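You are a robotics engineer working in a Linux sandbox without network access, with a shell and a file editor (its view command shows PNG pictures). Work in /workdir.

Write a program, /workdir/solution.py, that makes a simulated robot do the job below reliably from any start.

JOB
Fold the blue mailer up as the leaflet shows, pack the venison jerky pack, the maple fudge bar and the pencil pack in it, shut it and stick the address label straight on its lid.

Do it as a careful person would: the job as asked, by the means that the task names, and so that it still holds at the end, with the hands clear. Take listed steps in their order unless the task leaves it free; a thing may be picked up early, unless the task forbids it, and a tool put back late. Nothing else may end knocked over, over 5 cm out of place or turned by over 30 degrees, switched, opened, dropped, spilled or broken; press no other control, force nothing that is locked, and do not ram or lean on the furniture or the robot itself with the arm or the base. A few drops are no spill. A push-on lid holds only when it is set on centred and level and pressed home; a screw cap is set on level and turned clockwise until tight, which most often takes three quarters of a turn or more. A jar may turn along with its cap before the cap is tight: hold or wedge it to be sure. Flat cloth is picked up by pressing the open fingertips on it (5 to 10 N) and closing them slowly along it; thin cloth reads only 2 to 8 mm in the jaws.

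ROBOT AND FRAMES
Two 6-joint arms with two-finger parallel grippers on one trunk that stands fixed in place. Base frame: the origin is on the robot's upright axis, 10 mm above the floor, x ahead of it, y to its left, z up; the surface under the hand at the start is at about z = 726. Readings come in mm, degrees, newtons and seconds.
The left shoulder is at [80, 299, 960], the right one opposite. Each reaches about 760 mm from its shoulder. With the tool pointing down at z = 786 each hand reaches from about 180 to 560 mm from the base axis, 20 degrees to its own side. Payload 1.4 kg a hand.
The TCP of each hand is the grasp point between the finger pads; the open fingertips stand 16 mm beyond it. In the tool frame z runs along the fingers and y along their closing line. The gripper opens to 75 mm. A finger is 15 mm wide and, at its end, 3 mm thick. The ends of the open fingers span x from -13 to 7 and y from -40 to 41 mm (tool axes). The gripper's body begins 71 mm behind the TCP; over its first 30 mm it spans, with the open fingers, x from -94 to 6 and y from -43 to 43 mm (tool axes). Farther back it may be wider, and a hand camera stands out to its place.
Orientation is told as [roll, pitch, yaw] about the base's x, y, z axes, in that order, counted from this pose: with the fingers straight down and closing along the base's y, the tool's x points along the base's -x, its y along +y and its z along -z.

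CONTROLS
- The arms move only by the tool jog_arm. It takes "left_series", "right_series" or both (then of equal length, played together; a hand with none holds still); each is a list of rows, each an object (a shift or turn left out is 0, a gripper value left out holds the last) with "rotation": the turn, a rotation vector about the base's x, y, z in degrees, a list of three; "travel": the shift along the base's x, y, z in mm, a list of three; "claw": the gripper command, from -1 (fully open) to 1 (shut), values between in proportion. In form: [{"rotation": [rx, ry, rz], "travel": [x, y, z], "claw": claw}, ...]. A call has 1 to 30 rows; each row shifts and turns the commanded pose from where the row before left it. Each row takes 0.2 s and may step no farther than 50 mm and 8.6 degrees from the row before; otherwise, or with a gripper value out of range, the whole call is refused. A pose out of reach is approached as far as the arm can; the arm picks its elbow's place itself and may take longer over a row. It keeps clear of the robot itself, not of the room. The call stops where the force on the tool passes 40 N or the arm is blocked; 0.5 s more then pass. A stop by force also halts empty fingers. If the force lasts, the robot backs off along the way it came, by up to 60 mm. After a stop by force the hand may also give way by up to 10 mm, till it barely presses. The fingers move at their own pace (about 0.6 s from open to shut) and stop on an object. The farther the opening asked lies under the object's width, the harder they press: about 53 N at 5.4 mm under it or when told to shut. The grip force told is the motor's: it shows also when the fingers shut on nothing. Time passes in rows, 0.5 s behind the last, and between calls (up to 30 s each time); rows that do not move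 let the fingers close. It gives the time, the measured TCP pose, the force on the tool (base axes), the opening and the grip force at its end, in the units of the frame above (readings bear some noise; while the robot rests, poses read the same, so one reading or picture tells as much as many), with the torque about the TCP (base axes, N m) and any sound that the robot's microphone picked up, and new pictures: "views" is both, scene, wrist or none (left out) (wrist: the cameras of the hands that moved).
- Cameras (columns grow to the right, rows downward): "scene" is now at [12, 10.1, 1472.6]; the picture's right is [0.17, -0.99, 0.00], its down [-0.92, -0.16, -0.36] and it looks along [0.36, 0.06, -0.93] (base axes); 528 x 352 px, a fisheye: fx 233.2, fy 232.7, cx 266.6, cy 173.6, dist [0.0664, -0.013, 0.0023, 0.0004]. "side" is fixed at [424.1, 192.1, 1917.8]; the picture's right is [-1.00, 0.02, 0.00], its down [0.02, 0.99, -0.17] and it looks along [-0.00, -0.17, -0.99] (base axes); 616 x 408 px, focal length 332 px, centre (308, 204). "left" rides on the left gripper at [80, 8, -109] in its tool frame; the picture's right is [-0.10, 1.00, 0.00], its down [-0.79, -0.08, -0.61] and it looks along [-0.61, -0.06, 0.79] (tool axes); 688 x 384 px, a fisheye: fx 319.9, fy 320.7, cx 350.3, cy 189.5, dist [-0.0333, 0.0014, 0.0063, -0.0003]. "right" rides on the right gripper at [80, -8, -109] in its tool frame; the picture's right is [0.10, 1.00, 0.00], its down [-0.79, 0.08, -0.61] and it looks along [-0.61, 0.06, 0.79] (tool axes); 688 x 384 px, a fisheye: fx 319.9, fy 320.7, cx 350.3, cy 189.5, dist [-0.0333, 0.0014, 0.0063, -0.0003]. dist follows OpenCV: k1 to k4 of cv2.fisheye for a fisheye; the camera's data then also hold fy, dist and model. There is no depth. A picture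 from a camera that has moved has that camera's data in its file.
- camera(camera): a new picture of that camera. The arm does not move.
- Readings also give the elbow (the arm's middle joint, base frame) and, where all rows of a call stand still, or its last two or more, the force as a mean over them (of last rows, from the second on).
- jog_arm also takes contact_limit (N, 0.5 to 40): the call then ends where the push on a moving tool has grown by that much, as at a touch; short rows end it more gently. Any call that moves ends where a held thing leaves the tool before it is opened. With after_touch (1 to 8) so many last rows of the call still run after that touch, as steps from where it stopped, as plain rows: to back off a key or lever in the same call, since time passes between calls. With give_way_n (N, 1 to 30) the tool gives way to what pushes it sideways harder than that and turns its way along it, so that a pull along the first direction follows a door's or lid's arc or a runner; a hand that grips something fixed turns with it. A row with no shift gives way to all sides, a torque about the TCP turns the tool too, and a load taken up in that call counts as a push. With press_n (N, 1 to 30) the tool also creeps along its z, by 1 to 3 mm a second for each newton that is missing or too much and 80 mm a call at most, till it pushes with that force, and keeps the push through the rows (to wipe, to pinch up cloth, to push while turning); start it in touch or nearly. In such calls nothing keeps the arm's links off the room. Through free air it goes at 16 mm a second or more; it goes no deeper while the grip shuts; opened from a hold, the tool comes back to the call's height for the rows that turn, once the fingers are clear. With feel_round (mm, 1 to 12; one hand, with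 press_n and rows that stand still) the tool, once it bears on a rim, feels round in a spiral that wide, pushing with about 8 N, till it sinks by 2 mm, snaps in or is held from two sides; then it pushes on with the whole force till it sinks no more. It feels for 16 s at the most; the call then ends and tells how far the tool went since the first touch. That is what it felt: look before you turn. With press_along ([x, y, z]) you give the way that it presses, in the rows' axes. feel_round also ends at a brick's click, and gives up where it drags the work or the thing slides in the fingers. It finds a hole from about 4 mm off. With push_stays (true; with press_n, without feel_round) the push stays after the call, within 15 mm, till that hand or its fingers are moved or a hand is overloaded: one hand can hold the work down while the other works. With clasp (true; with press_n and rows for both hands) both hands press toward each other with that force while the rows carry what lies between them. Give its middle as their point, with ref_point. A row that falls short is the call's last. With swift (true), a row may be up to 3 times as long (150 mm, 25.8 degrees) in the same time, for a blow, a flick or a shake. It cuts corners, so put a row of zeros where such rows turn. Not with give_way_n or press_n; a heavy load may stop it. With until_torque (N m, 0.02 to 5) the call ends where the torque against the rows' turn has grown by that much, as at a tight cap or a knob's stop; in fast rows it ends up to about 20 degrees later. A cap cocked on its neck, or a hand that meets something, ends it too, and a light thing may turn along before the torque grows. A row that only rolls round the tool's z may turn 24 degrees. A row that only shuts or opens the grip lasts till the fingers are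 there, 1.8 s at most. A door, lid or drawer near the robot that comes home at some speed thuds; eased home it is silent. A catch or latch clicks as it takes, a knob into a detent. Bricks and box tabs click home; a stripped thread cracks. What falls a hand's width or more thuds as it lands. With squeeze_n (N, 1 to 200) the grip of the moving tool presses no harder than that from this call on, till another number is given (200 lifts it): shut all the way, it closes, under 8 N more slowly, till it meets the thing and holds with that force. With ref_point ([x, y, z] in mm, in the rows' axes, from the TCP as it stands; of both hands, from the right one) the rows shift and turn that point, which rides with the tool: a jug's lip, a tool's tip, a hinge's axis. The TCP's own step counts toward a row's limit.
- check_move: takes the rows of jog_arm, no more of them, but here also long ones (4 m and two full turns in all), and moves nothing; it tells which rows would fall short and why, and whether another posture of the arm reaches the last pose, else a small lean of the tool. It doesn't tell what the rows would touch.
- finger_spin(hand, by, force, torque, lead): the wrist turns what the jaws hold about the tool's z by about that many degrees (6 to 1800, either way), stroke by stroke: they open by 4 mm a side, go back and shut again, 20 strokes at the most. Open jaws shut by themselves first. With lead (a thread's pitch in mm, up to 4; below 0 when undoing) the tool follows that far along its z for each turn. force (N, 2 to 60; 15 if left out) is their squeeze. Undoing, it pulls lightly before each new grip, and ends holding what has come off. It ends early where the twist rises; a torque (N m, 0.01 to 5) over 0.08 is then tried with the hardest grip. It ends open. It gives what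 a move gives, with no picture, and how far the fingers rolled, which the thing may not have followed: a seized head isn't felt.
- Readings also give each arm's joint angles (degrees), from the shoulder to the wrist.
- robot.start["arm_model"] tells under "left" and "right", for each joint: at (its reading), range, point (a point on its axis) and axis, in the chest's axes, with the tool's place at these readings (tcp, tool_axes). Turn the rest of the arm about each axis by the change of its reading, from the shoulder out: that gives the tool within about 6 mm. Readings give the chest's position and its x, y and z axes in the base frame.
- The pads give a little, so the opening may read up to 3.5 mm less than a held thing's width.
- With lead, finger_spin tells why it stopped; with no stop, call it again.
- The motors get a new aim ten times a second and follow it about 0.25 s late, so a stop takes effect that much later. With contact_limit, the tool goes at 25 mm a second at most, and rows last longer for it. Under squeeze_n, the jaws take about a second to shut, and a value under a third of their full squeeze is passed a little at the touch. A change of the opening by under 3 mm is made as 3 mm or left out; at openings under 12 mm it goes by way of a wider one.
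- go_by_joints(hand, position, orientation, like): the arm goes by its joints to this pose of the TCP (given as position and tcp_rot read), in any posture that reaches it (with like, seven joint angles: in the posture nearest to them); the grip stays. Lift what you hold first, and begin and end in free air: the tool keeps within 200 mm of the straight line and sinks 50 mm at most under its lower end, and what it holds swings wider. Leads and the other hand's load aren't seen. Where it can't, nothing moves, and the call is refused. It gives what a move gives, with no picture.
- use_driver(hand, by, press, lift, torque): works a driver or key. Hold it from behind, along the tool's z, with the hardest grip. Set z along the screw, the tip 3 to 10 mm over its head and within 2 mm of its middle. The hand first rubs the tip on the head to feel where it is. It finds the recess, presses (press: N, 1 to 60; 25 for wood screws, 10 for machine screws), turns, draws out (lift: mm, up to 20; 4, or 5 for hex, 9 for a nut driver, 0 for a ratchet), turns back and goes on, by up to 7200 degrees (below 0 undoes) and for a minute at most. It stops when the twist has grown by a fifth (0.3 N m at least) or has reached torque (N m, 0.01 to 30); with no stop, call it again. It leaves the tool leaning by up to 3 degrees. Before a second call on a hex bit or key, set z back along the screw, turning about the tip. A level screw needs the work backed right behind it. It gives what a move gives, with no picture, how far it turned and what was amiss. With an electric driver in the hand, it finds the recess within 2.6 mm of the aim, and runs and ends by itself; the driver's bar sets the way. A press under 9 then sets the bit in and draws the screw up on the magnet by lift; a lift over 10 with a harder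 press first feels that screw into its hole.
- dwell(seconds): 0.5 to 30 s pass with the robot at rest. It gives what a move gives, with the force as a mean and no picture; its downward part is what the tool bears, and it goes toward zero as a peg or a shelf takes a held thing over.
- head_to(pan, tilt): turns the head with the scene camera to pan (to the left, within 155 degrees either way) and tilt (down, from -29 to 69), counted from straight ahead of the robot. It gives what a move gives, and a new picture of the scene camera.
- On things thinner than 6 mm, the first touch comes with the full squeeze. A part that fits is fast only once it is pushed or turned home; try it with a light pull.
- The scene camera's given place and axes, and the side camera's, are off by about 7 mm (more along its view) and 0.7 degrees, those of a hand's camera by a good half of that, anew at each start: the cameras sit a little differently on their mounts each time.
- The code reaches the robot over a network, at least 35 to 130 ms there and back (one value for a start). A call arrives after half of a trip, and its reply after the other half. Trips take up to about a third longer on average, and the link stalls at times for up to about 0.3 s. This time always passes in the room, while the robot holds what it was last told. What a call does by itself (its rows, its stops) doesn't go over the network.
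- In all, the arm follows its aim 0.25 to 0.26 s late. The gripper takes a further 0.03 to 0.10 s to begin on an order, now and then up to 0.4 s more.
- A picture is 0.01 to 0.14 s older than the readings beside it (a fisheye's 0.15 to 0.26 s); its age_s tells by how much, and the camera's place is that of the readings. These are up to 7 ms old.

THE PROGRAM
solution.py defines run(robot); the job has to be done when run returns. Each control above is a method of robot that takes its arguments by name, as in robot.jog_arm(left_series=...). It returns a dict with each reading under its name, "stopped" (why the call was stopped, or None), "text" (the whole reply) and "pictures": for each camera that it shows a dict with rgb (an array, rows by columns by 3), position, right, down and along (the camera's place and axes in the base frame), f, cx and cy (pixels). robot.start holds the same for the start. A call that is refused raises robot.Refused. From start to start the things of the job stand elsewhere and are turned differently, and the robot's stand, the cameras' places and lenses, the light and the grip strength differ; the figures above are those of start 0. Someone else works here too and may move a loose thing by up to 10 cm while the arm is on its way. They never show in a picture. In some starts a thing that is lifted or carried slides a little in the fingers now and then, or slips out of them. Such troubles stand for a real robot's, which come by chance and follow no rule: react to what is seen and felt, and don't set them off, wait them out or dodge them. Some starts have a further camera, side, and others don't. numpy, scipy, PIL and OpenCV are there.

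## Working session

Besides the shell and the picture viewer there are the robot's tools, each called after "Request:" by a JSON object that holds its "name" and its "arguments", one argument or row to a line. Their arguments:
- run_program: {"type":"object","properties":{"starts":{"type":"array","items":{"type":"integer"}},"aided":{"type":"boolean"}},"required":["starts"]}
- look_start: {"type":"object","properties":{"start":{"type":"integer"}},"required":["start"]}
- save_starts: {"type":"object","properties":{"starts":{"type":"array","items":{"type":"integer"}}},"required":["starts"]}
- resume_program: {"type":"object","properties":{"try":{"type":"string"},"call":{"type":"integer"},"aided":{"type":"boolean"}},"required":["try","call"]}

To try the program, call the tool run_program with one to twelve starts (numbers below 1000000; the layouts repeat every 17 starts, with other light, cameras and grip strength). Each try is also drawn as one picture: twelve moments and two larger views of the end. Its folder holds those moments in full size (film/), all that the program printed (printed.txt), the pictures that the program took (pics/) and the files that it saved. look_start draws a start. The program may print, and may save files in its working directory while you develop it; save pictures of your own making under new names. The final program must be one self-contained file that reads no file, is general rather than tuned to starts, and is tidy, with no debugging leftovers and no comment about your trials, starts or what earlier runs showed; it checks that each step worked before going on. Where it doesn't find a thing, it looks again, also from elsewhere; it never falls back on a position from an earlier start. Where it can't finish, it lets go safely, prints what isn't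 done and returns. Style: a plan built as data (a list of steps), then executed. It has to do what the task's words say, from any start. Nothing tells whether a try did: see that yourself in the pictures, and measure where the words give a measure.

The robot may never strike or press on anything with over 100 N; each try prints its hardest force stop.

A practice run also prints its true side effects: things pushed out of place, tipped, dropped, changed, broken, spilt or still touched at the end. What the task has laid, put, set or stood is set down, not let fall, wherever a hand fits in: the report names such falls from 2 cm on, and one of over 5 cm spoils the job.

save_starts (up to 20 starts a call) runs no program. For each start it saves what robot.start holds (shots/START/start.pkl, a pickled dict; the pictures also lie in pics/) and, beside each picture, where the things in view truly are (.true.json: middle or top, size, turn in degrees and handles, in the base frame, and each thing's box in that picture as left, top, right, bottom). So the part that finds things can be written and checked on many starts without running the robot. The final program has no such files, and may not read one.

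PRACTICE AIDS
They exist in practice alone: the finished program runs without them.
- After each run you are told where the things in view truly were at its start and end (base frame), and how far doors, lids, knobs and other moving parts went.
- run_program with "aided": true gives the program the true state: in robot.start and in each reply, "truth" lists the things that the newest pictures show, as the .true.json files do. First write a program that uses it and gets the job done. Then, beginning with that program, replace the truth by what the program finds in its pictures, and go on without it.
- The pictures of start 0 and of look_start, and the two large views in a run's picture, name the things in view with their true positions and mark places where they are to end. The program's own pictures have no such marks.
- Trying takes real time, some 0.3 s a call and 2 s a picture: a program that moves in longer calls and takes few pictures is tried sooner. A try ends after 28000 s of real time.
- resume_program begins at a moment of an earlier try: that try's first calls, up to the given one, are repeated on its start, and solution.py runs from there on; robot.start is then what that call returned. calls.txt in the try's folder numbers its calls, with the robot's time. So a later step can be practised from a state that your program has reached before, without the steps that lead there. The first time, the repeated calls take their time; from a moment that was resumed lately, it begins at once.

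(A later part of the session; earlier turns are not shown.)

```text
truly, at the end (base frame, mm): blue mailer middle [448.0, 0.0, 732.0], turned -75.0 degrees; venison jerky pack middle [455.0, 5.0, 741.0], turned 106.0 degrees; blue mailer inside top [451.0, 1.0, 733.0], turned -75.0 degrees; maple fudge bar middle [454.0, 4.0, 757.0], turned 105.0 degrees; pencil pack middle [456.0, 5.0, 773.0], turned 105.0 degrees; address label middle [292.0, -560.0, 730.0], turned -141.0 degrees; label feeder middle [407.0, -365.0, 768.0], turned -59.0 degrees; treat tray middle [406.0, 450.0, 735.0], turned -57.0 degrees; blue mailer left wall top middle [422.0, 92.0, 805.0], turned to 91.7 degrees (shut 90.0, open 0.0); blue mailer right wall top middle [473.0, -92.0, 805.0], turned to 91.2 degrees (shut 90.0, open 0.0); blue mailer left outer wall middle [421.0, 95.0, 768.0], turned to 89.6 degrees (shut 90.0, open 0.0); blue mailer left back ear middle [453.0, 100.0, 766.0], turned to 89.5 degrees (shut 90.0, open 0.0); blue mailer right front ear middle [441.0, -100.0, 767.0], turned to 89.5 degrees (shut 90.0, open 0.0); blue mailer left lid wing middle [426.0, 85.0, 775.0], turned to 88.9 degrees (shut 90.0, open 0.0); blue mailer left inner wall middle [423.0, 88.0, 769.0], turned to 88.0 degrees (shut 90.0, open 0.0); blue mailer left front ear middle [391.0, 83.0, 767.0], turned to 89.5 degrees (shut 90.0, open 0.0)
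truly, parts that move: blue mailer front wall turns from 90 (shut) to 0 (open) degrees: 0 at the start, 0 to 147.6 on the way, 89.3 at the end; blue mailer right front ear turns from 90 (shut) to 0 (open) degrees: -0 at the start, -29.3 to 143.9 on the way, 89.5 at the end; blue mailer right outer wall turns from 90 (shut) to 0 (open) degrees: -0 at the start, -0 to 90.3 on the way, 89.6 at the end; blue mailer left front ear turns from 90 (shut) to 0 (open) degrees: -0 at the start, -29.3 to 143.8 on the way, 89.5 at the end; blue mailer right wall top turns from 90 (shut) to 0 (open) degrees: 0 at the start, 0 to 99.2 on the way, 91.2 at the end; blue mailer left outer wall turns from 90 (shut) to 0 (open) degrees: -0 at the start, -0 to 90.3 on the way, 89.6 at the end; blue mailer back wall turns from 90 (shut) to 0 (open) degrees: -0 at the start, -0 to 91.1 on the way, 91 at the end; blue mailer right inner wall turns from 90 (shut) to 0 (open) degrees: 0 at the start, 0 to 101.1 on the way, 88.2 at the end
stick the address label on the lid: the right hand does not hold the address label
stick the address label on the lid: the address label is nowhere to be seen
stick the address label on the lid: the address label is nowhere to be seen
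stick the address label on the lid: the address label is nowhere to be seen
stick the address label on the lid: the address label is nowhere to be seen
stick the address label on the lid: the address label is nowhere to be seen
stick the address label on the lid: the address label is nowhere to be seen
stick the address label on the lid: the address label is nowhere to be seen
stick the address label on the lid: the address label is nowhere to be seen
Not done: stick the address label on the lid
Not done: leave the lid shut

start 3030: the program ran to its end; ended at 923 s after 476 calls; force stops 0; side effects: none; picture: runs/106_start3030/film.png
truly, at the start (base frame, mm): blue mailer middle [418.0, 33.0, 743.0], turned -85.0 degrees; venison jerky pack middle [652.0, 446.0, 753.0], turned 113.0 degrees; blue mailer inside top [422.0, 34.0, 744.0], turned -85.0 degrees; maple fudge bar middle [577.0, 417.0, 753.0], turned 111.0 degrees; pencil pack middle [502.0, 389.0, 753.0], turned 109.0 degrees; address label middle [393.0, -334.0, 816.0], turned -126.0 degrees; label feeder middle [425.0, -358.0, 779.0], turned -126.0 degrees; blue mailer right inner wall middle [435.0, -180.0, 743.0], turned to 0.0 degrees (shut 90.0, open 0.0); blue mailer right wall top middle [432.0, -141.0, 743.0], turned to 0.0 degrees (shut 90.0, open 0.0); blue mailer right front ear middle [334.0, -95.0, 743.0], turned to -0.0 degrees (shut 90.0, open 0.0); blue mailer right outer wall middle [429.0, -101.0, 743.0], turned to -0.0 degrees (shut 90.0, open 0.0); blue mailer left inner wall middle [400.0, 247.0, 743.0], turned to 0.0 degrees (shut 90.0, open 0.0); blue mailer left wall top middle [403.0, 208.0, 743.0], turned to 0.0 degrees (shut 90.0, open 0.0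); blue mailer right back ear middle [522.0, -80.0, 743.0], turned to 0.0 degrees (shut 90.0, open 0.0); blue mailer left front ear middle [314.0, 146.0, 743.0], turned to -0.0 degrees (shut 90.0, open 0.0); treat tray middle [577.0, 417.0, 746.0], turned 111.0 degrees
truly, at the end (base frame, mm): blue mailer middle [418.0, 27.0, 743.0], turned -86.0 degrees; venison jerky pack middle [422.0, 27.0, 768.0], turned 93.0 degrees; blue mailer inside top [422.0, 27.0, 744.0], turned -86.0 degrees; maple fudge bar middle [423.0, 27.0, 752.0], turned 93.0 degrees; pencil pack middle [424.0, 24.0, 784.0], turned -86.0 degrees; address label middle [417.0, 7.0, 815.0], turned -87.0 degrees; label feeder middle [425.0, -358.0, 779.0], turned -126.0 degrees; blue mailer left wall top middle [412.0, 122.0, 816.0], turned to 87.5 degrees (shut 90.0, open 0.0); blue mailer right wall top middle [425.0, -68.0, 816.0], turned to 91.2 degrees (shut 90.0, open 0.0); blue mailer left outer wall middle [411.0, 125.0, 779.0], turned to 89.6 degrees (shut 90.0, open 0.0); blue mailer right front ear middle [392.0, -70.0, 778.0], turned to 89.5 degrees (shut 90.0, open 0.0); blue mailer right outer wall middle [425.0, -72.0, 779.0], turned to 89.6 degrees (shut 90.0, open 0.0); treat tray middle [577.0, 417.0, 746.0], turned 111.0 degrees; blue mailer left front ear middle [379.0, 119.0, 778.0], turned to 89.5 degrees (shut 90.0, open 0.0); blue mailer left lid wing middle [414.0, 114.0, 786.0], turned to 89.0 degrees (shut 90.0, open 0.0); blue mailer left inner wall middle [412.0, 118.0, 780.0], turned to 92.1 degrees (shut 90.0, open 0.0)
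truly, parts that move: blue mailer right inner wall turns from 90 (shut) to 0 (open) degrees: 0 at the start, 0 to 105.7 on the way, 88.3 at the end; blue mailer right wall top turns from 90 (shut) to 0 (open) degrees: 0 at the start, 0 to 98 on the way, 91.2 at the end; blue mailer right front ear turns from 90 (shut) to 0 (open) degrees: -0 at the start, -29.2 to 143.6 on the way, 89.5 at the end; blue mailer right outer wall turns from 90 (shut) to 0 (open) degrees: -0 at the start, -0 to 90.3 on the way, 89.6 at the end; blue mailer left inner wall turns from 90 (shut) to 0 (open) degrees: 0 at the start, 0 to 108.9 on the way, 92.1 at the end; blue mailer left wall top turns from 90 (shut) to 0 (open) degrees: 0 at the start, 0 to 89.9 on the way, 87.5 at the end; blue mailer right back ear turns from 90 (shut) to 0 (open) degrees: 0 at the start, 0 to 147.8 on the way, 89.5 at the end; blue mailer left front ear turns from 90 (shut) to 0 (open) degrees: -0 at the start, -29.2 to 144 on the way, 89.5 at the end

start 3031: the program ran to its end; ended at 960 s after 495 calls; force stops 0; side effects: none; picture: runs/106_start3031/film.png
truly, at the start (base frame, mm): blue mailer middle [339.0, -25.0, 728.0], turned -73.0 degrees; venison jerky pack middle [484.0, 369.0, 738.0], turned -4.0 degrees; blue mailer inside top [343.0, -24.0, 729.0], turned -73.0 degrees; maple fudge bar middle [492.0, 448.0, 738.0], turned -6.0 degrees; pencil pack middle [500.0, 528.0, 738.0], turned -8.0 degrees; address label middle [428.0, -342.0, 801.0], turned -65.0 degrees; blue mailer front wall middle [248.0, -53.0, 728.0], turned to 0.0 degrees (shut 90.0, open 0.0); blue mailer left inner wall middle [276.0, 180.0, 728.0], turned to 0.0 degrees (shut 90.0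, open 0.0); blue mailer left wall top middle [288.0, 142.0, 728.0], turned to 0.0 degrees (shut 90.0, open 0.0); blue mailer right front ear middle [284.0, -168.0, 728.0], turned to -0.0 degrees (shut 90.0, open 0.0); blue mailer left front ear middle [213.0, 64.0, 728.0], turned to -0.0 degrees (shut 90.0, open 0.0); blue mailer left outer wall middle [299.0, 104.0, 728.0], turned to -0.0 degrees (shut 90.0, open 0.0); blue mailer left back ear middle [393.0, 119.0, 728.0], turned to 0.0 degrees (shut 90.0, open 0.0); blue mailer right outer wall middle [378.0, -154.0, 728.0], turned to -0.0 degrees (shut 90.0, open 0.0); blue mailer back wall middle [430.0, 3.0, 728.0], turned to -0.0 degrees (shut 90.0, open 0.0); blue mailer right wall top middle [390.0, -192.0, 728.0], turned to 0.0 degrees (shut 90.0, open 0.0)
truly, at the end (base frame, mm): blue mailer middle [454.0, 13.0, 728.0], turned -71.0 degrees; venison jerky pack middle [461.0, 17.0, 737.0], turned -71.0 degrees; blue mailer inside top [458.0, 15.0, 729.0], turned -71.0 degrees; maple fudge bar middle [460.0, 15.0, 753.0], turned -72.0 degrees; pencil pack middle [462.0, 15.0, 769.0], turned -72.0 degrees; address label middle [463.0, -10.0, 800.0], turned -71.0 degrees; label feeder middle [465.0, -326.0, 764.0], turned -65.0 degrees; treat tray middle [492.0, 448.0, 731.0], turned -6.0 degrees; blue mailer left wall top middle [424.0, 104.0, 801.0], turned to 88.8 degrees (shut 90.0, open 0.0); blue mailer right wall top middle [485.0, -77.0, 801.0], turned to 90.7 degrees (shut 90.0, open 0.0); blue mailer right front ear middle [453.0, -87.0, 763.0], turned to 89.5 degrees (shut 90.0, open 0.0); blue mailer left back ear middle [454.0, 114.0, 763.0], turned to 89.5 degrees (shut 90.0, open 0.0);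 blue mailer left outer wall middle [423.0, 107.0, 765.0], turned to 89.6 degrees (shut 90.0, open 0.0); blue mailer left lid wing middle [428.0, 97.0, 771.0], turned to 89.2 degrees (shut 90.0, open 0.0); blue mailer left inner wall middle [425.0, 100.0, 765.0], turned to 90.6 degrees (shut 90.0, open 0.0); blue mailer right outer wall middle [486.0, -80.0, 765.0], turned to 89.6 degrees (shut 90.0, open 0.0)
truly, parts that move: blue mailer front wall turns from 90 (shut) to 0 (open) degrees: 0 at the start, 0 to 146.5 on the way, 89.4 at the end; blue mailer left inner wall turns from 90 (shut) to 0 (open) degrees: 0 at the start, 0 to 104.8 on the way, 90.6 at the end; blue mailer left wall top turns from 90 (shut) to 0 (open) degrees: 0 at the start, 0 to 90 on the way, 88.8 at the end; blue mailer right front ear turns from 90 (shut) to 0 (open) degrees: -0 at the start, -27.4 to 144.2 on the way, 89.5 at the end; blue mailer left front ear turns from 90 (shut) to 0 (open) degrees: -0 at the start, -27.4 to 143.4 on the way, 89.5 at the end; blue mailer left outer wall turns from 90 (shut) to 0 (open) degrees: -0 at the start, -0 to 90.3 on the way, 89.6 at the end; blue mailer left back ear turns from 90 (shut) to 0 (open) degrees: 0 at the start, 0 to 146.1 on the way, 89.5 at the end; blue mailer right outer wall turns from 90 (shut) to 0 (open) degrees: -0 at the start, -0 to 90.3 on the way, 89.6 at the end

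start 3032: the program ran to its end; ended at 744 s after 504 calls; force stops 0; side effects: none; picture: runs/106_start3032/film.png
truly, at the start (base frame, mm): blue mailer middle [341.0, -70.0, 746.0], turned -107.0 degrees; venison jerky pack middle [508.0, 330.0, 756.0], turned -39.0 degrees; blue mailer inside top [344.0, -71.0, 747.0], turned -107.0 degrees; maple fudge bar middle [561.0, 390.0, 756.0], turned -41.0 degrees; pencil pack middle [614.0, 450.0, 756.0], turned -43.0 degrees; address label middle [393.0, -436.0, 820.0], turned -71.0 degrees; blue mailer front wall middle [250.0, -42.0, 746.0], turned to -0.0 degrees (shut 90.0, open 0.0); blue mailer right front ear middle [214.0, -158.0, 746.0], turned to -0.0 degrees (shut 90.0, open 0.0); blue mailer right outer wall middle [300.0, -199.0, 746.0], turned to -0.0 degrees (shut 90.0, open 0.0); blue mailer right wall top middle [288.0, -237.0, 746.0], turned to 0.0 degrees (shut 90.0, open 0.0); blue mailer left front ear middle [287.0, 74.0, 746.0], turned to -0.0 degrees (shut 90.0, open 0.0); blue mailer back wall middle [432.0, -99.0, 746.0], turned to -0.0 degrees (shut 90.0, open 0.0); blue mailer right back ear middle [394.0, -214.0, 746.0], turned to 0.0 degrees (shut 90.0, open 0.0); blue mailer left outer wall middle [381.0, 58.0, 746.0], turned to -0.0 degrees (shut 90.0, open 0.0); blue mailer right inner wall middle [276.0, -274.0, 746.0], turned to 0.0 degrees (shut 90.0, open 0.0); blue mailer left wall top middle [393.0, 96.0, 746.0], turned to 0.0 degrees (shut 90.0, open 0.0)
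truly, at the end (base frame, mm): blue mailer middle [341.0, -70.0, 746.0], turned -107.0 degrees; venison jerky pack middle [508.0, 330.0, 756.0], turned -39.0 degrees; blue mailer inside top [344.0, -71.0, 747.0], turned -107.0 degrees; maple fudge bar middle [561.0, 390.0, 756.0], turned -41.0 degrees; pencil pack middle [614.0, 450.0, 756.0], turned -43.0 degrees; address label middle [393.0, -436.0, 820.0], turned -71.0 degrees; label feeder middle [431.0, -422.0, 782.0], turned -71.0 degrees; blue mailer right inner wall middle [276.0, -274.0, 746.0], turned to 0.0 degrees (shut 90.0, open 0.0); blue mailer right wall top middle [288.0, -237.0, 746.0], turned to 0.0 degrees (shut 90.0, open 0.0); blue mailer right outer wall middle [300.0, -199.0, 746.0], turned to -0.0 degrees (shut 90.0, open 0.0); treat tray middle [561.0, 390.0, 749.0], turned -41.0 degrees; blue mailer right back ear middle [394.0, -214.0, 746.0], turned to 0.0 degrees (shut 90.0, open 0.0); blue mailer right front ear middle [214.0, -158.0, 746.0], turned to -0.0 degrees (shut 90.0, open 0.0); blue mailer right lid wing middle [487.0, -236.0, 746.0], turned to 0.0 degrees (shut 90.0, open 0.0)
truly, parts that move: blue mailer front wall turns from 90 (shut) to 0 (open) degrees: -0 at the start, -0 to -0 on the way, -0 at the end; blue mailer right front ear turns from 90 (shut) to 0 (open) degrees: -0 at the start, -0 to -0 on the way, -0 at the end; blue mailer right outer wall turns from 90 (shut) to 0 (open) degrees: -0 at the start, -0 to -0 on the way, -0 at the end; blue mailer right wall top turns from 90 (shut) to 0 (open) degrees: 0 at the start, 0 to 0 on the way, 0 at the end; blue mailer left front ear turns from 90 (shut) to 0 (open) degrees: -0 at the start, -0 to -0 on the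 way, -0 at the end; blue mailer back wall turns from 90 (shut) to 0 (open) degrees: -0 at the start, -0 to -0 on the way, -0 at the end; blue mailer right back ear turns from 90 (shut) to 0 (open) degrees: 0 at the start, 0 to 0 on the way, 0 at the end; blue mailer left outer wall turns from 90 (shut) to 0 (open) degrees: -0 at the start, -0 to -0 on the way, -0 at the end
find the blank and learn the arms' errors: the venison jerky pack is nowhere to be seen
find the blank and learn the arms' errors: the venison jerky pack is nowhere to be seen
find the blank and learn the arms' errors: list index out of range
find the blank and learn the arms' errors: list index out of range
find the blank and learn the arms' errors: list index out of range
find the blank and learn the arms' errors: list index out of range
find the blank and learn the arms' errors: list index out of range
find the blank and learn the arms' errors: the venison jerky pack is nowhere to be seen
find the blank and learn the arms' errors: list index out of range
Not done: find the blank and learn the arms' errors
Not done: lift the front wall's edge
Not done: fold the front wall up
Not done: fold the right front ear in
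Not done: fold the left front ear in
Not done: lift the right back ear's edge
Not done: fold the right back ear in
Not done: lift the left back ear's edge
Not done: fold the left back ear in
Not done: fold the back wall and the left wall
Not done: click the left wall's two tabs home
Not done: fold the right wall
Not done: click the right wall's two tabs home
Not done: pack the venison jerky pack
Not done: pack the maple fudge bar
Not done: pack the pencil pack
Not done: lead the lid's wings into the box
Not done: crease the tuck flap
Not done: bend the tuck flap farther
Not done: tuck the flap in
Not done: press the lid shut
Not done: stick the address label on the lid
Not done: leave the lid shut

start 3033: the program ran to its end; ended at 766 s after 513 calls; force stops 0; side effects: none; picture: runs/106_start3033/film.png
truly, at the start (base frame, mm): blue mailer middle [384.0, -113.0, 734.0], turned -109.0 degrees; venison jerky pack middle [284.0, 289.0, 744.0], turned -82.0 degrees; blue mailer inside top [388.0, -114.0, 735.0], turned -109.0 degrees; maple fudge bar middle [363.0, 296.0, 744.0], turned -84.0 degrees; pencil pack middle [443.0, 304.0, 744.0], turned -86.0 degrees; address label middle [378.0, -419.0, 807.0], turned -78.0 degrees; blue mailer left front ear middle [334.0, 32.0, 734.0], turned to -0.0 degrees (shut 90.0, open 0.0); blue mailer front wall middle [294.0, -82.0, 734.0], turned to 0.0 degrees (shut 90.0, open 0.0); blue mailer left inner wall middle [453.0, 90.0, 734.0], turned to 0.0 degrees (shut 90.0, open 0.0); blue mailer left wall top middle [440.0, 52.0, 734.0], turned to 0.0 degrees (shut 90.0, open 0.0); blue mailer left outer wall middle [427.0, 15.0, 734.0], turned to -0.0 degrees (shut 90.0, open 0.0);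 blue mailer right front ear middle [256.0, -198.0, 734.0], turned to -0.0 degrees (shut 90.0, open 0.0); treat tray middle [363.0, 296.0, 737.0], turned -84.0 degrees; blue mailer right outer wall middle [340.0, -241.0, 734.0], turned to -0.0 degrees (shut 90.0, open 0.0); blue mailer right wall top middle [327.0, -279.0, 734.0], turned to 0.0 degrees (shut 90.0, open 0.0); blue mailer back wall middle [474.0, -144.0, 734.0], turned to -0.0 degrees (shut 90.0, open 0.0)
truly, at the end (base frame, mm): blue mailer middle [384.0, -113.0, 734.0], turned -109.0 degrees; venison jerky pack middle [284.0, 289.0, 744.0], turned -82.0 degrees; blue mailer inside top [388.0, -114.0, 735.0], turned -109.0 degrees; maple fudge bar middle [363.0, 296.0, 744.0], turned -84.0 degrees; pencil pack middle [443.0, 304.0, 744.0], turned -86.0 degrees; address label middle [378.0, -419.0, 807.0], turned -78.0 degrees; blue mailer front wall middle [294.0, -82.0, 734.0], turned to 0.0 degrees (shut 90.0, open 0.0); blue mailer right front ear middle [256.0, -198.0, 734.0], turned to -0.0 degrees (shut 90.0, open 0.0); blue mailer left front ear middle [334.0, 32.0, 734.0], turned to -0.0 degrees (shut 90.0, open 0.0); blue mailer right outer wall middle [340.0, -241.0, 734.0], turned to -0.0 degrees (shut 90.0, open 0.0); blue mailer left outer wall middle [427.0, 15.0, 734.0], turned to -0.0 degrees (shut 90.0, open 0.0); blue mailer right wall top middle [327.0, -279.0, 734.0], turned to 0.0 degrees (shut 90.0, open 0.0); blue mailer back wall middle [474.0, -144.0, 734.0], turned to -0.0 degrees (shut 90.0, open 0.0); blue mailer left wall top middle [440.0, 52.0, 734.0], turned to 0.0 degrees (shut 90.0, open 0.0); blue mailer right back ear middle [434.0, -258.0, 734.0], turned to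 0.0 degrees (shut 90.0, open 0.0); blue mailer right inner wall middle [315.0, -316.0, 734.0], turned to 0.0 degrees (shut 90.0, open 0.0)
truly, parts that move: blue mailer left front ear turns from 90 (shut) to 0 (open) degrees: -0 at the start, -0 to -0 on the way, -0 at the end; blue mailer front wall turns from 90 (shut) to 0 (open) degrees: 0 at the start, 0 to 0 on the way, 0 at the end; blue mailer left inner wall turns from 90 (shut) to 0 (open) degrees: 0 at the start, 0 to 0 on the way, 0 at the end; blue mailer left wall top turns from 90 (shut) to 0 (open) degrees: 0 at the start, 0 to 0 on the way, 0 at the end; blue mailer left outer wall turns from 90 (shut) to 0 (open) degrees: -0 at the start, -0 to -0 on the way, -0 at the end; blue mailer right front ear turns from 90 (shut) to 0 (open) degrees: -0 at the start, -0 to -0 on the way, -0 at the end; blue mailer right outer wall turns from 90 (shut) to 0 (open) degrees: -0 at the start, -0 to -0 on the way, -0 at the end; blue mailer right wall top turns from 90 (shut) to 0 (open) degrees: 0 at the start, 0 to 0 on the way, 0 at the end
find the blank and learn the arms' errors: the pictures of the blank do not agree with each other
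find the blank and learn the arms' errors: the pictures of the blank do not agree with each other
find the blank and learn the arms' errors: the pictures of the blank do not agree with each other
find the blank and learn the arms' errors: the pictures of the blank do not agree with each other
find the blank and learn the arms' errors: the pictures of the blank do not agree with each other
find the blank and learn the arms' errors: the pictures of the blank do not agree with each other
find the blank and learn the arms' errors: the pictures of the blank do not agree with each other
find the blank and learn the arms' errors: the pictures of the blank do not agree with each other
find the blank and learn the arms' errors: the pictures of the blank do not agree with each other
Not done: find the blank and learn the arms' errors
Not done: lift the front wall's edge
Not done: fold the front wall up
Not done: fold the right front ear in
Not done: fold the left front ear in
Not done: lift the right back ear's edge
Not done: fold the right back ear in
Not done: lift the left back ear's edge
Not done: fold the left back ear in
Not done: fold the back wall and the left wall
Not done: click the left wall's two tabs home
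Not done: fold the right wall
Not done: click the right wall's two tabs home
Not done: pack the venison jerky pack
Not done: pack the maple fudge bar
Not done: pack the pencil pack
Not done: lead the lid's wings into the box
Not done: crease the tuck flap
Not done: bend the tuck flap farther
Not done: tuck the flap in
Not done: press the lid shut
Not done: stick the address label on the lid
Not done: leave the lid shut

start 3034: the program ran to its end; ended at 1024 s after 524 calls; force stops 0; side effects: none; picture: runs/106_start3034/film.png
truly, at the start (base frame, mm): blue mailer middle [438.0, -55.0, 736.0], turned -113.0 degrees; venison jerky pack middle [423.0, 403.0, 747.0], turned 164.0 degrees; blue mailer inside top [442.0, -56.0, 738.0], turned -113.0 degrees; maple fudge bar middle [398.0, 326.0, 747.0], turned 162.0 degrees; pencil pack middle [374.0, 250.0, 747.0], turned 160.0 degrees; address label middle [448.0, -411.0, 810.0], turned -120.0 degrees; blue mailer right front ear middle [304.0, -129.0, 736.0], turned to -0.0 degrees (shut 90.0, open 0.0); blue mailer left front ear middle [399.0, 94.0, 736.0], turned to -0.0 degrees (shut 90.0, open 0.0); blue mailer front wall middle [351.0, -17.0, 736.0], turned to 0.0 degrees (shut 90.0, open 0.0); blue mailer right outer wall middle [385.0, -179.0, 736.0], turned to -0.0 degrees (shut 90.0, open 0.0); blue mailer right wall top middle [369.0, -215.0, 736.0], turned to 0.0 degrees (shut 90.0, open 0.0); blue mailer right inner wall middle [354.0, -252.0, 736.0], turned to 0.0 degrees (shut 90.0, open 0.0); treat tray middle [398.0, 326.0, 739.0], turned 162.0 degrees; blue mailer left wall top middle [507.0, 106.0, 736.0], turned to 0.0 degrees (shut 90.0, open 0.0); blue mailer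 left inner wall middle [522.0, 142.0, 736.0], turned to 0.0 degrees (shut 90.0, open 0.0); blue mailer left outer wall middle [491.0, 69.0, 736.0], turned to -0.0 degrees (shut 90.0, open 0.0)
truly, at the end (base frame, mm): blue mailer middle [421.0, -74.0, 736.0], turned -70.0 degrees; venison jerky pack middle [429.0, -73.0, 746.0], turned 110.0 degrees; blue mailer inside top [425.0, -73.0, 738.0], turned -70.0 degrees; maple fudge bar middle [426.0, -73.0, 762.0], turned 110.0 degrees; pencil pack middle [425.0, -74.0, 778.0], turned 110.0 degrees; address label middle [423.0, -91.0, 809.0], turned -70.0 degrees; label feeder middle [484.0, -431.0, 772.0], turned -120.0 degrees; treat tray middle [399.0, 328.0, 739.0], turned 162.0 degrees; blue mailer left wall top middle [388.0, 15.0, 809.0], turned to 90.0 degrees (shut 90.0, open 0.0); blue mailer right wall top middle [454.0, -163.0, 809.0], turned to 91.3 degrees (shut 90.0, open 0.0); blue mailer left back ear middle [418.0, 26.0, 771.0], turned to 89.5 degrees (shut 90.0, open 0.0); blue mailer right front ear middle [424.0, -175.0, 772.0], turned to 89.5 degrees (shut 90.0, open 0.0); blue mailer left outer wall middle [387.0, 18.0, 773.0], turned to 89.6 degrees (shut 90.0, open 0.0); blue mailer left lid wing middle [392.0, 9.0, 780.0], turned to 89.2 degrees (shut 90.0, open 0.0); blue mailer left inner wall middle [390.0, 12.0, 773.0], turned to 89.4 degrees (shut 90.0, open 0.0); blue mailer right outer wall middle [456.0, -166.0, 773.0], turned to 89.6 degrees (shut 90.0, open 0.0)
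truly, parts that move: blue mailer right front ear turns from 90 (shut) to 0 (open) degrees: -0 at the start, -27.9 to 143.3 on the way, 89.5 at the end; blue mailer left front ear turns from 90 (shut) to 0 (open) degrees: -0 at the start, -27.9 to 143 on the way, 89.5 at the end; blue mailer front wall turns from 90 (shut) to 0 (open) degrees: 0 at the start, 0 to 146.9 on the way, 89.3 at the end; blue mailer right outer wall turns from 90 (shut) to 0 (open) degrees: -0 at the start, -0 to 90.3 on the way, 89.6 at the end; blue mailer right wall top turns from 90 (shut) to 0 (open) degrees: 0 at the start, 0 to 99.1 on the way, 91.3 at the end; blue mailer right inner wall turns from 90 (shut) to 0 (open) degrees: 0 at the start, 0 to 99.9 on the way, 88.1 at the end; blue mailer left wall top turns from 90 (shut) to 0 (open) degrees: 0 at the start, 0 to 92.2 on the way, 90 at the end; blue mailer left inner wall turns from 90 (shut) to 0 (open) degrees: 0 at the start, 0 to 108.3 on the way, 89.4 at the end
pack the maple fudge bar: something is in the left hand's way

start 3035: the program ran to its end; ended at 968 s after 488 calls; force stops 0; side effects: none; picture: runs/106_start3035/film.png
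truly, at the start (base frame, mm): blue mailer middle [424.0, -51.0, 743.0], turned -81.0 degrees; venison jerky pack middle [502.0, 322.0, 753.0], turned -91.0 degrees; blue mailer inside top [428.0, -50.0, 744.0], turned -81.0 degrees; maple fudge bar middle [582.0, 319.0, 753.0], turned -93.0 degrees; pencil pack middle [662.0, 315.0, 753.0], turned -95.0 degrees; address label middle [437.0, -421.0, 817.0], turned -116.0 degrees; blue mailer front wall middle [330.0, -66.0, 743.0], turned to 0.0 degrees (shut 90.0, open 0.0); blue mailer left front ear middle [312.0, 54.0, 743.0], turned to -0.0 degrees (shut 90.0, open 0.0); blue mailer right front ear middle [351.0, -186.0, 743.0], turned to -0.0 degrees (shut 90.0, open 0.0); blue mailer left outer wall middle [402.0, 82.0, 743.0], turned to -0.0 degrees (shut 90.0, open 0.0); blue mailer right outer wall middle [446.0, -184.0, 743.0], turned to -0.0 degrees (shut 90.0, open 0.0); blue mailer left wall top middle [396.0, 121.0, 743.0], turned to 0.0 degrees (shut 90.0, open 0.0); blue mailer right wall top middle [452.0, -224.0, 743.0], turned to 0.0 degrees (shut 90.0, open 0.0); blue mailer back wall middle [519.0, -36.0, 743.0], turned to -0.0 degrees (shut 90.0, open 0.0); blue mailer left inner wall middle [390.0, 160.0, 743.0], turned to 0.0 degrees (shut 90.0, open 0.0); blue mailer right inner wall middle [459.0, -262.0, 743.0], turned to 0.0 degrees (shut 90.0, open 0.0)
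truly, at the end (base frame, mm): blue mailer middle [428.0, -10.0, 743.0], turned -90.0 degrees; venison jerky pack middle [438.0, -7.0, 752.0], turned 91.0 degrees; blue mailer inside top [432.0, -10.0, 744.0], turned -90.0 degrees; maple fudge bar middle [440.0, -7.0, 768.0], turned 90.0 degrees; pencil pack middle [433.0, -7.0, 784.0], turned 91.0 degrees; address label middle [428.0, -30.0, 815.0], turned -90.0 degrees; label feeder middle [473.0, -438.0, 779.0], turned -116.0 degrees; blue mailer left wall top middle [428.0, 86.0, 816.0], turned to 91.2 degrees (shut 90.0, open 0.0); blue mailer right wall top middle [429.0, -105.0, 816.0], turned to 90.9 degrees (shut 90.0, open 0.0); treat tray middle [582.0, 319.0, 746.0], turned -93.0 degrees; blue mailer right outer wall middle [429.0, -108.0, 780.0], turned to 89.6 degrees (shut 90.0, open 0.0); blue mailer left outer wall middle [428.0, 89.0, 780.0], turned to 89.6 degrees (shut 90.0, open 0.0); blue mailer right front ear middle [396.0, -105.0, 778.0], turned to 89.5 degrees (shut 90.0, open 0.0); blue mailer left front ear middle [395.0, 85.0, 778.0], turned to 89.5 degrees (shut 90.0, open 0.0); blue mailer right lid wing middle [430.0, -97.0, 786.0], turned to 89.2 degrees (shut 90.0, open 0.0); blue mailer left lid wing middle [429.0, 78.0, 786.0], turned to 89.2 degrees (shut 90.0, open 0.0)
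truly, parts that move: blue mailer front wall turns from 90 (shut) to 0 (open) degrees: 0 at the start, 0 to 147.2 on the way, 89.3 at the end; blue mailer left front ear turns from 90 (shut) to 0 (open) degrees: -0 at the start, -27.9 to 143.2 on the way, 89.5 at the end; blue mailer right front ear turns from 90 (shut) to 0 (open) degrees: -0 at the start, -27.9 to 144.2 on the way, 89.5 at the end; blue mailer left outer wall turns from 90 (shut) to 0 (open) degrees: -0 at the start, -0 to 90.3 on the way, 89.6 at the end; blue mailer right outer wall turns from 90 (shut) to 0 (open) degrees: -0 at the start, -0 to 90.3 on the way, 89.6 at the end; blue mailer left wall top turns from 90 (shut) to 0 (open) degrees: 0 at the start, 0 to 93.5 on the way, 91.2 at the end; blue mailer right wall top turns from 90 (shut) to 0 (open) degrees: 0 at the start, 0 to 99.1 on the way, 90.9 at the end; blue mailer back wall turns from 90 (shut) to 0 (open) degrees: -0 at the start, -0 to 91 on the way, 91 at the end
```

```bash
cd /workdir && ls && wc -l src/*.py
```

```text
__pycache__
all.sh
cal.pkl
clut.py
dry.py
ed.py
exp
fake.py
fit0.py
fit1.py
fit2.py
fit3.py
fitc.py
fitc0.py
fitk.py
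fp.py
hand.py
ins.py
kin.py
lab.py
lay.py
lg.sh
mk.py
mk.sh
mont.py
pe.py
pics
pk.py
plan_pic.py
py
reach.py
res.sh
runs
shots
show.py
sl.py
sm.py
solution.py
sr.py
src
st.py
start0
t0.py
t1.py
t2.py
t3.py
t4.py
t5.py
t6.py
t7.py
t8.py
t9.py
t9b.py
tl.py
tp.py
tp2.py
tq.py
tray_chk.py
v
v_.py
vis0.py
zoom.py
   323 src/a_geom.py
   357 src/b_see.py
   293 src/c_move.py
   156 src/d_things.py
   538 src/e_job.py
   562 src/f_plan.py
   114 src/z_dev.py
  2343 total
```

```bash
cd /workdir && ls runs/106_start3032 runs/106_start3032/pics | head -60; cat runs/106_start3032/printed.txt; cat runs/106_start3033/printed.txt; cat runs/106_start3029/printed.txt
```

```text
runs/106_start3032:
calls.txt
film
film.png
pics
printed.txt
solution.py

runs/106_start3032/pics:
000_left.json
000_left.png
000_right.json
000_right.png
000_scene.json
000_scene.png
000_side.json
000_side.png
001_scene.json
001_scene.png
005_scene.json
005_scene.png
008_left.json
008_left.png
010_left.json
010_left.png
012_left.json
012_left.png
015_left.json
015_left.png
017_left.json
017_left.png
019_left.json
019_left.png
022_left.json
022_left.png
024_left.json
024_left.png
027_left.json
027_left.png
029_left.json
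029_left.png
032_left.json
032_left.png
035_left.json
035_left.png
039_scene.json
039_scene.png
041_right.json
041_right.png
044_right.json
044_right.png
046_right.json
046_right.png
048_right.json
048_right.png
051_right.json
051_right.png
053_right.json
053_right.png
055_right.json
find the blank and learn the arms' errors: the venison jerky pack is nowhere to be seen
find the blank and learn the arms' errors: the venison jerky pack is nowhere to be seen
find the blank and learn the arms' errors: list index out of range
find the blank and learn the arms' errors: list index out of range
find the blank and learn the arms' errors: list index out of range
find the blank and learn the arms' errors: list index out of range
find the blank and learn the arms' errors: list index out of range
find the blank and learn the arms' errors: the venison jerky pack is nowhere to be seen
find the blank and learn the arms' errors: list index out of range
Not done: find the blank and learn the arms' errors
Not done: lift the front wall's edge
Not done: fold the front wall up
Not done: fold the right front ear in
Not done: fold the left front ear in
Not done: lift the right back ear's edge
Not done: fold the right back ear in
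Not done: lift the left back ear's edge
Not done: fold the left back ear in
Not done: fold the back wall and the left wall
Not done: click the left wall's two tabs home
Not done: fold the right wall
Not done: click the right wall's two tabs home
Not done: pack the venison jerky pack
Not done: pack the maple fudge bar
Not done: pack the pencil pack
Not done: lead the lid's wings into the box
Not done: crease the tuck flap
Not done: bend the tuck flap farther
Not done: tuck the flap in
Not done: press the lid shut
Not done: stick the address label on the lid
Not done: leave the lid shut
find the blank and learn the arms' errors: the pictures of the blank do not agree with each other
find the blank and learn the arms' errors: the pictures of the blank do not agree with each other
find the blank and learn the arms' errors: the pictures of the blank do not agree with each other
find the blank and learn the arms' errors: the pictures of the blank do not agree with each other
find the blank and learn the arms' errors: the pictures of the blank do not agree with each other
find the blank and learn the arms' errors: the pictures of the blank do not agree with each other
find the blank and learn the arms' errors: the pictures of the blank do not agree with each other
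find the blank and learn the arms' errors: the pictures of the blank do not agree with each other
find the blank and learn the arms' errors: the pictures of the blank do not agree with each other
Not done: find the blank and learn the arms' errors
Not done: lift the front wall's edge
Not done: fold the front wall up
Not done: fold the right front ear in
Not done: fold the left front ear in
Not done: lift the right back ear's edge
Not done: fold the right back ear in
Not done: lift the left back ear's edge
Not done: fold the left back ear in
Not done: fold the back wall and the left wall
Not done: click the left wall's two tabs home
Not done: fold the right wall
Not done: click the right wall's two tabs home
Not done: pack the venison jerky pack
Not done: pack the maple fudge bar
Not done: pack the pencil pack
Not done: lead the lid's wings into the box
Not done: crease the tuck flap
Not done: bend the tuck flap farther
Not done: tuck the flap in
Not done: press the lid shut
Not done: stick the address label on the lid
Not done: leave the lid shut
stick the address label on the lid: the right hand does not hold the address label
stick the address label on the lid: the address label is nowhere to be seen
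stick the address label on the lid: the address label is nowhere to be seen
stick the address label on the lid: the address label is nowhere to be seen
stick the address label on the lid: the address label is nowhere to be seen
stick the address label on the lid: the address label is nowhere to be seen
stick the address label on the lid: the address label is nowhere to be seen
stick the address label on the lid: the address label is nowhere to be seen
stick the address label on the lid: the address label is nowhere to be seen
Not done: stick the address label on the lid
Not done: leave the lid shut
```

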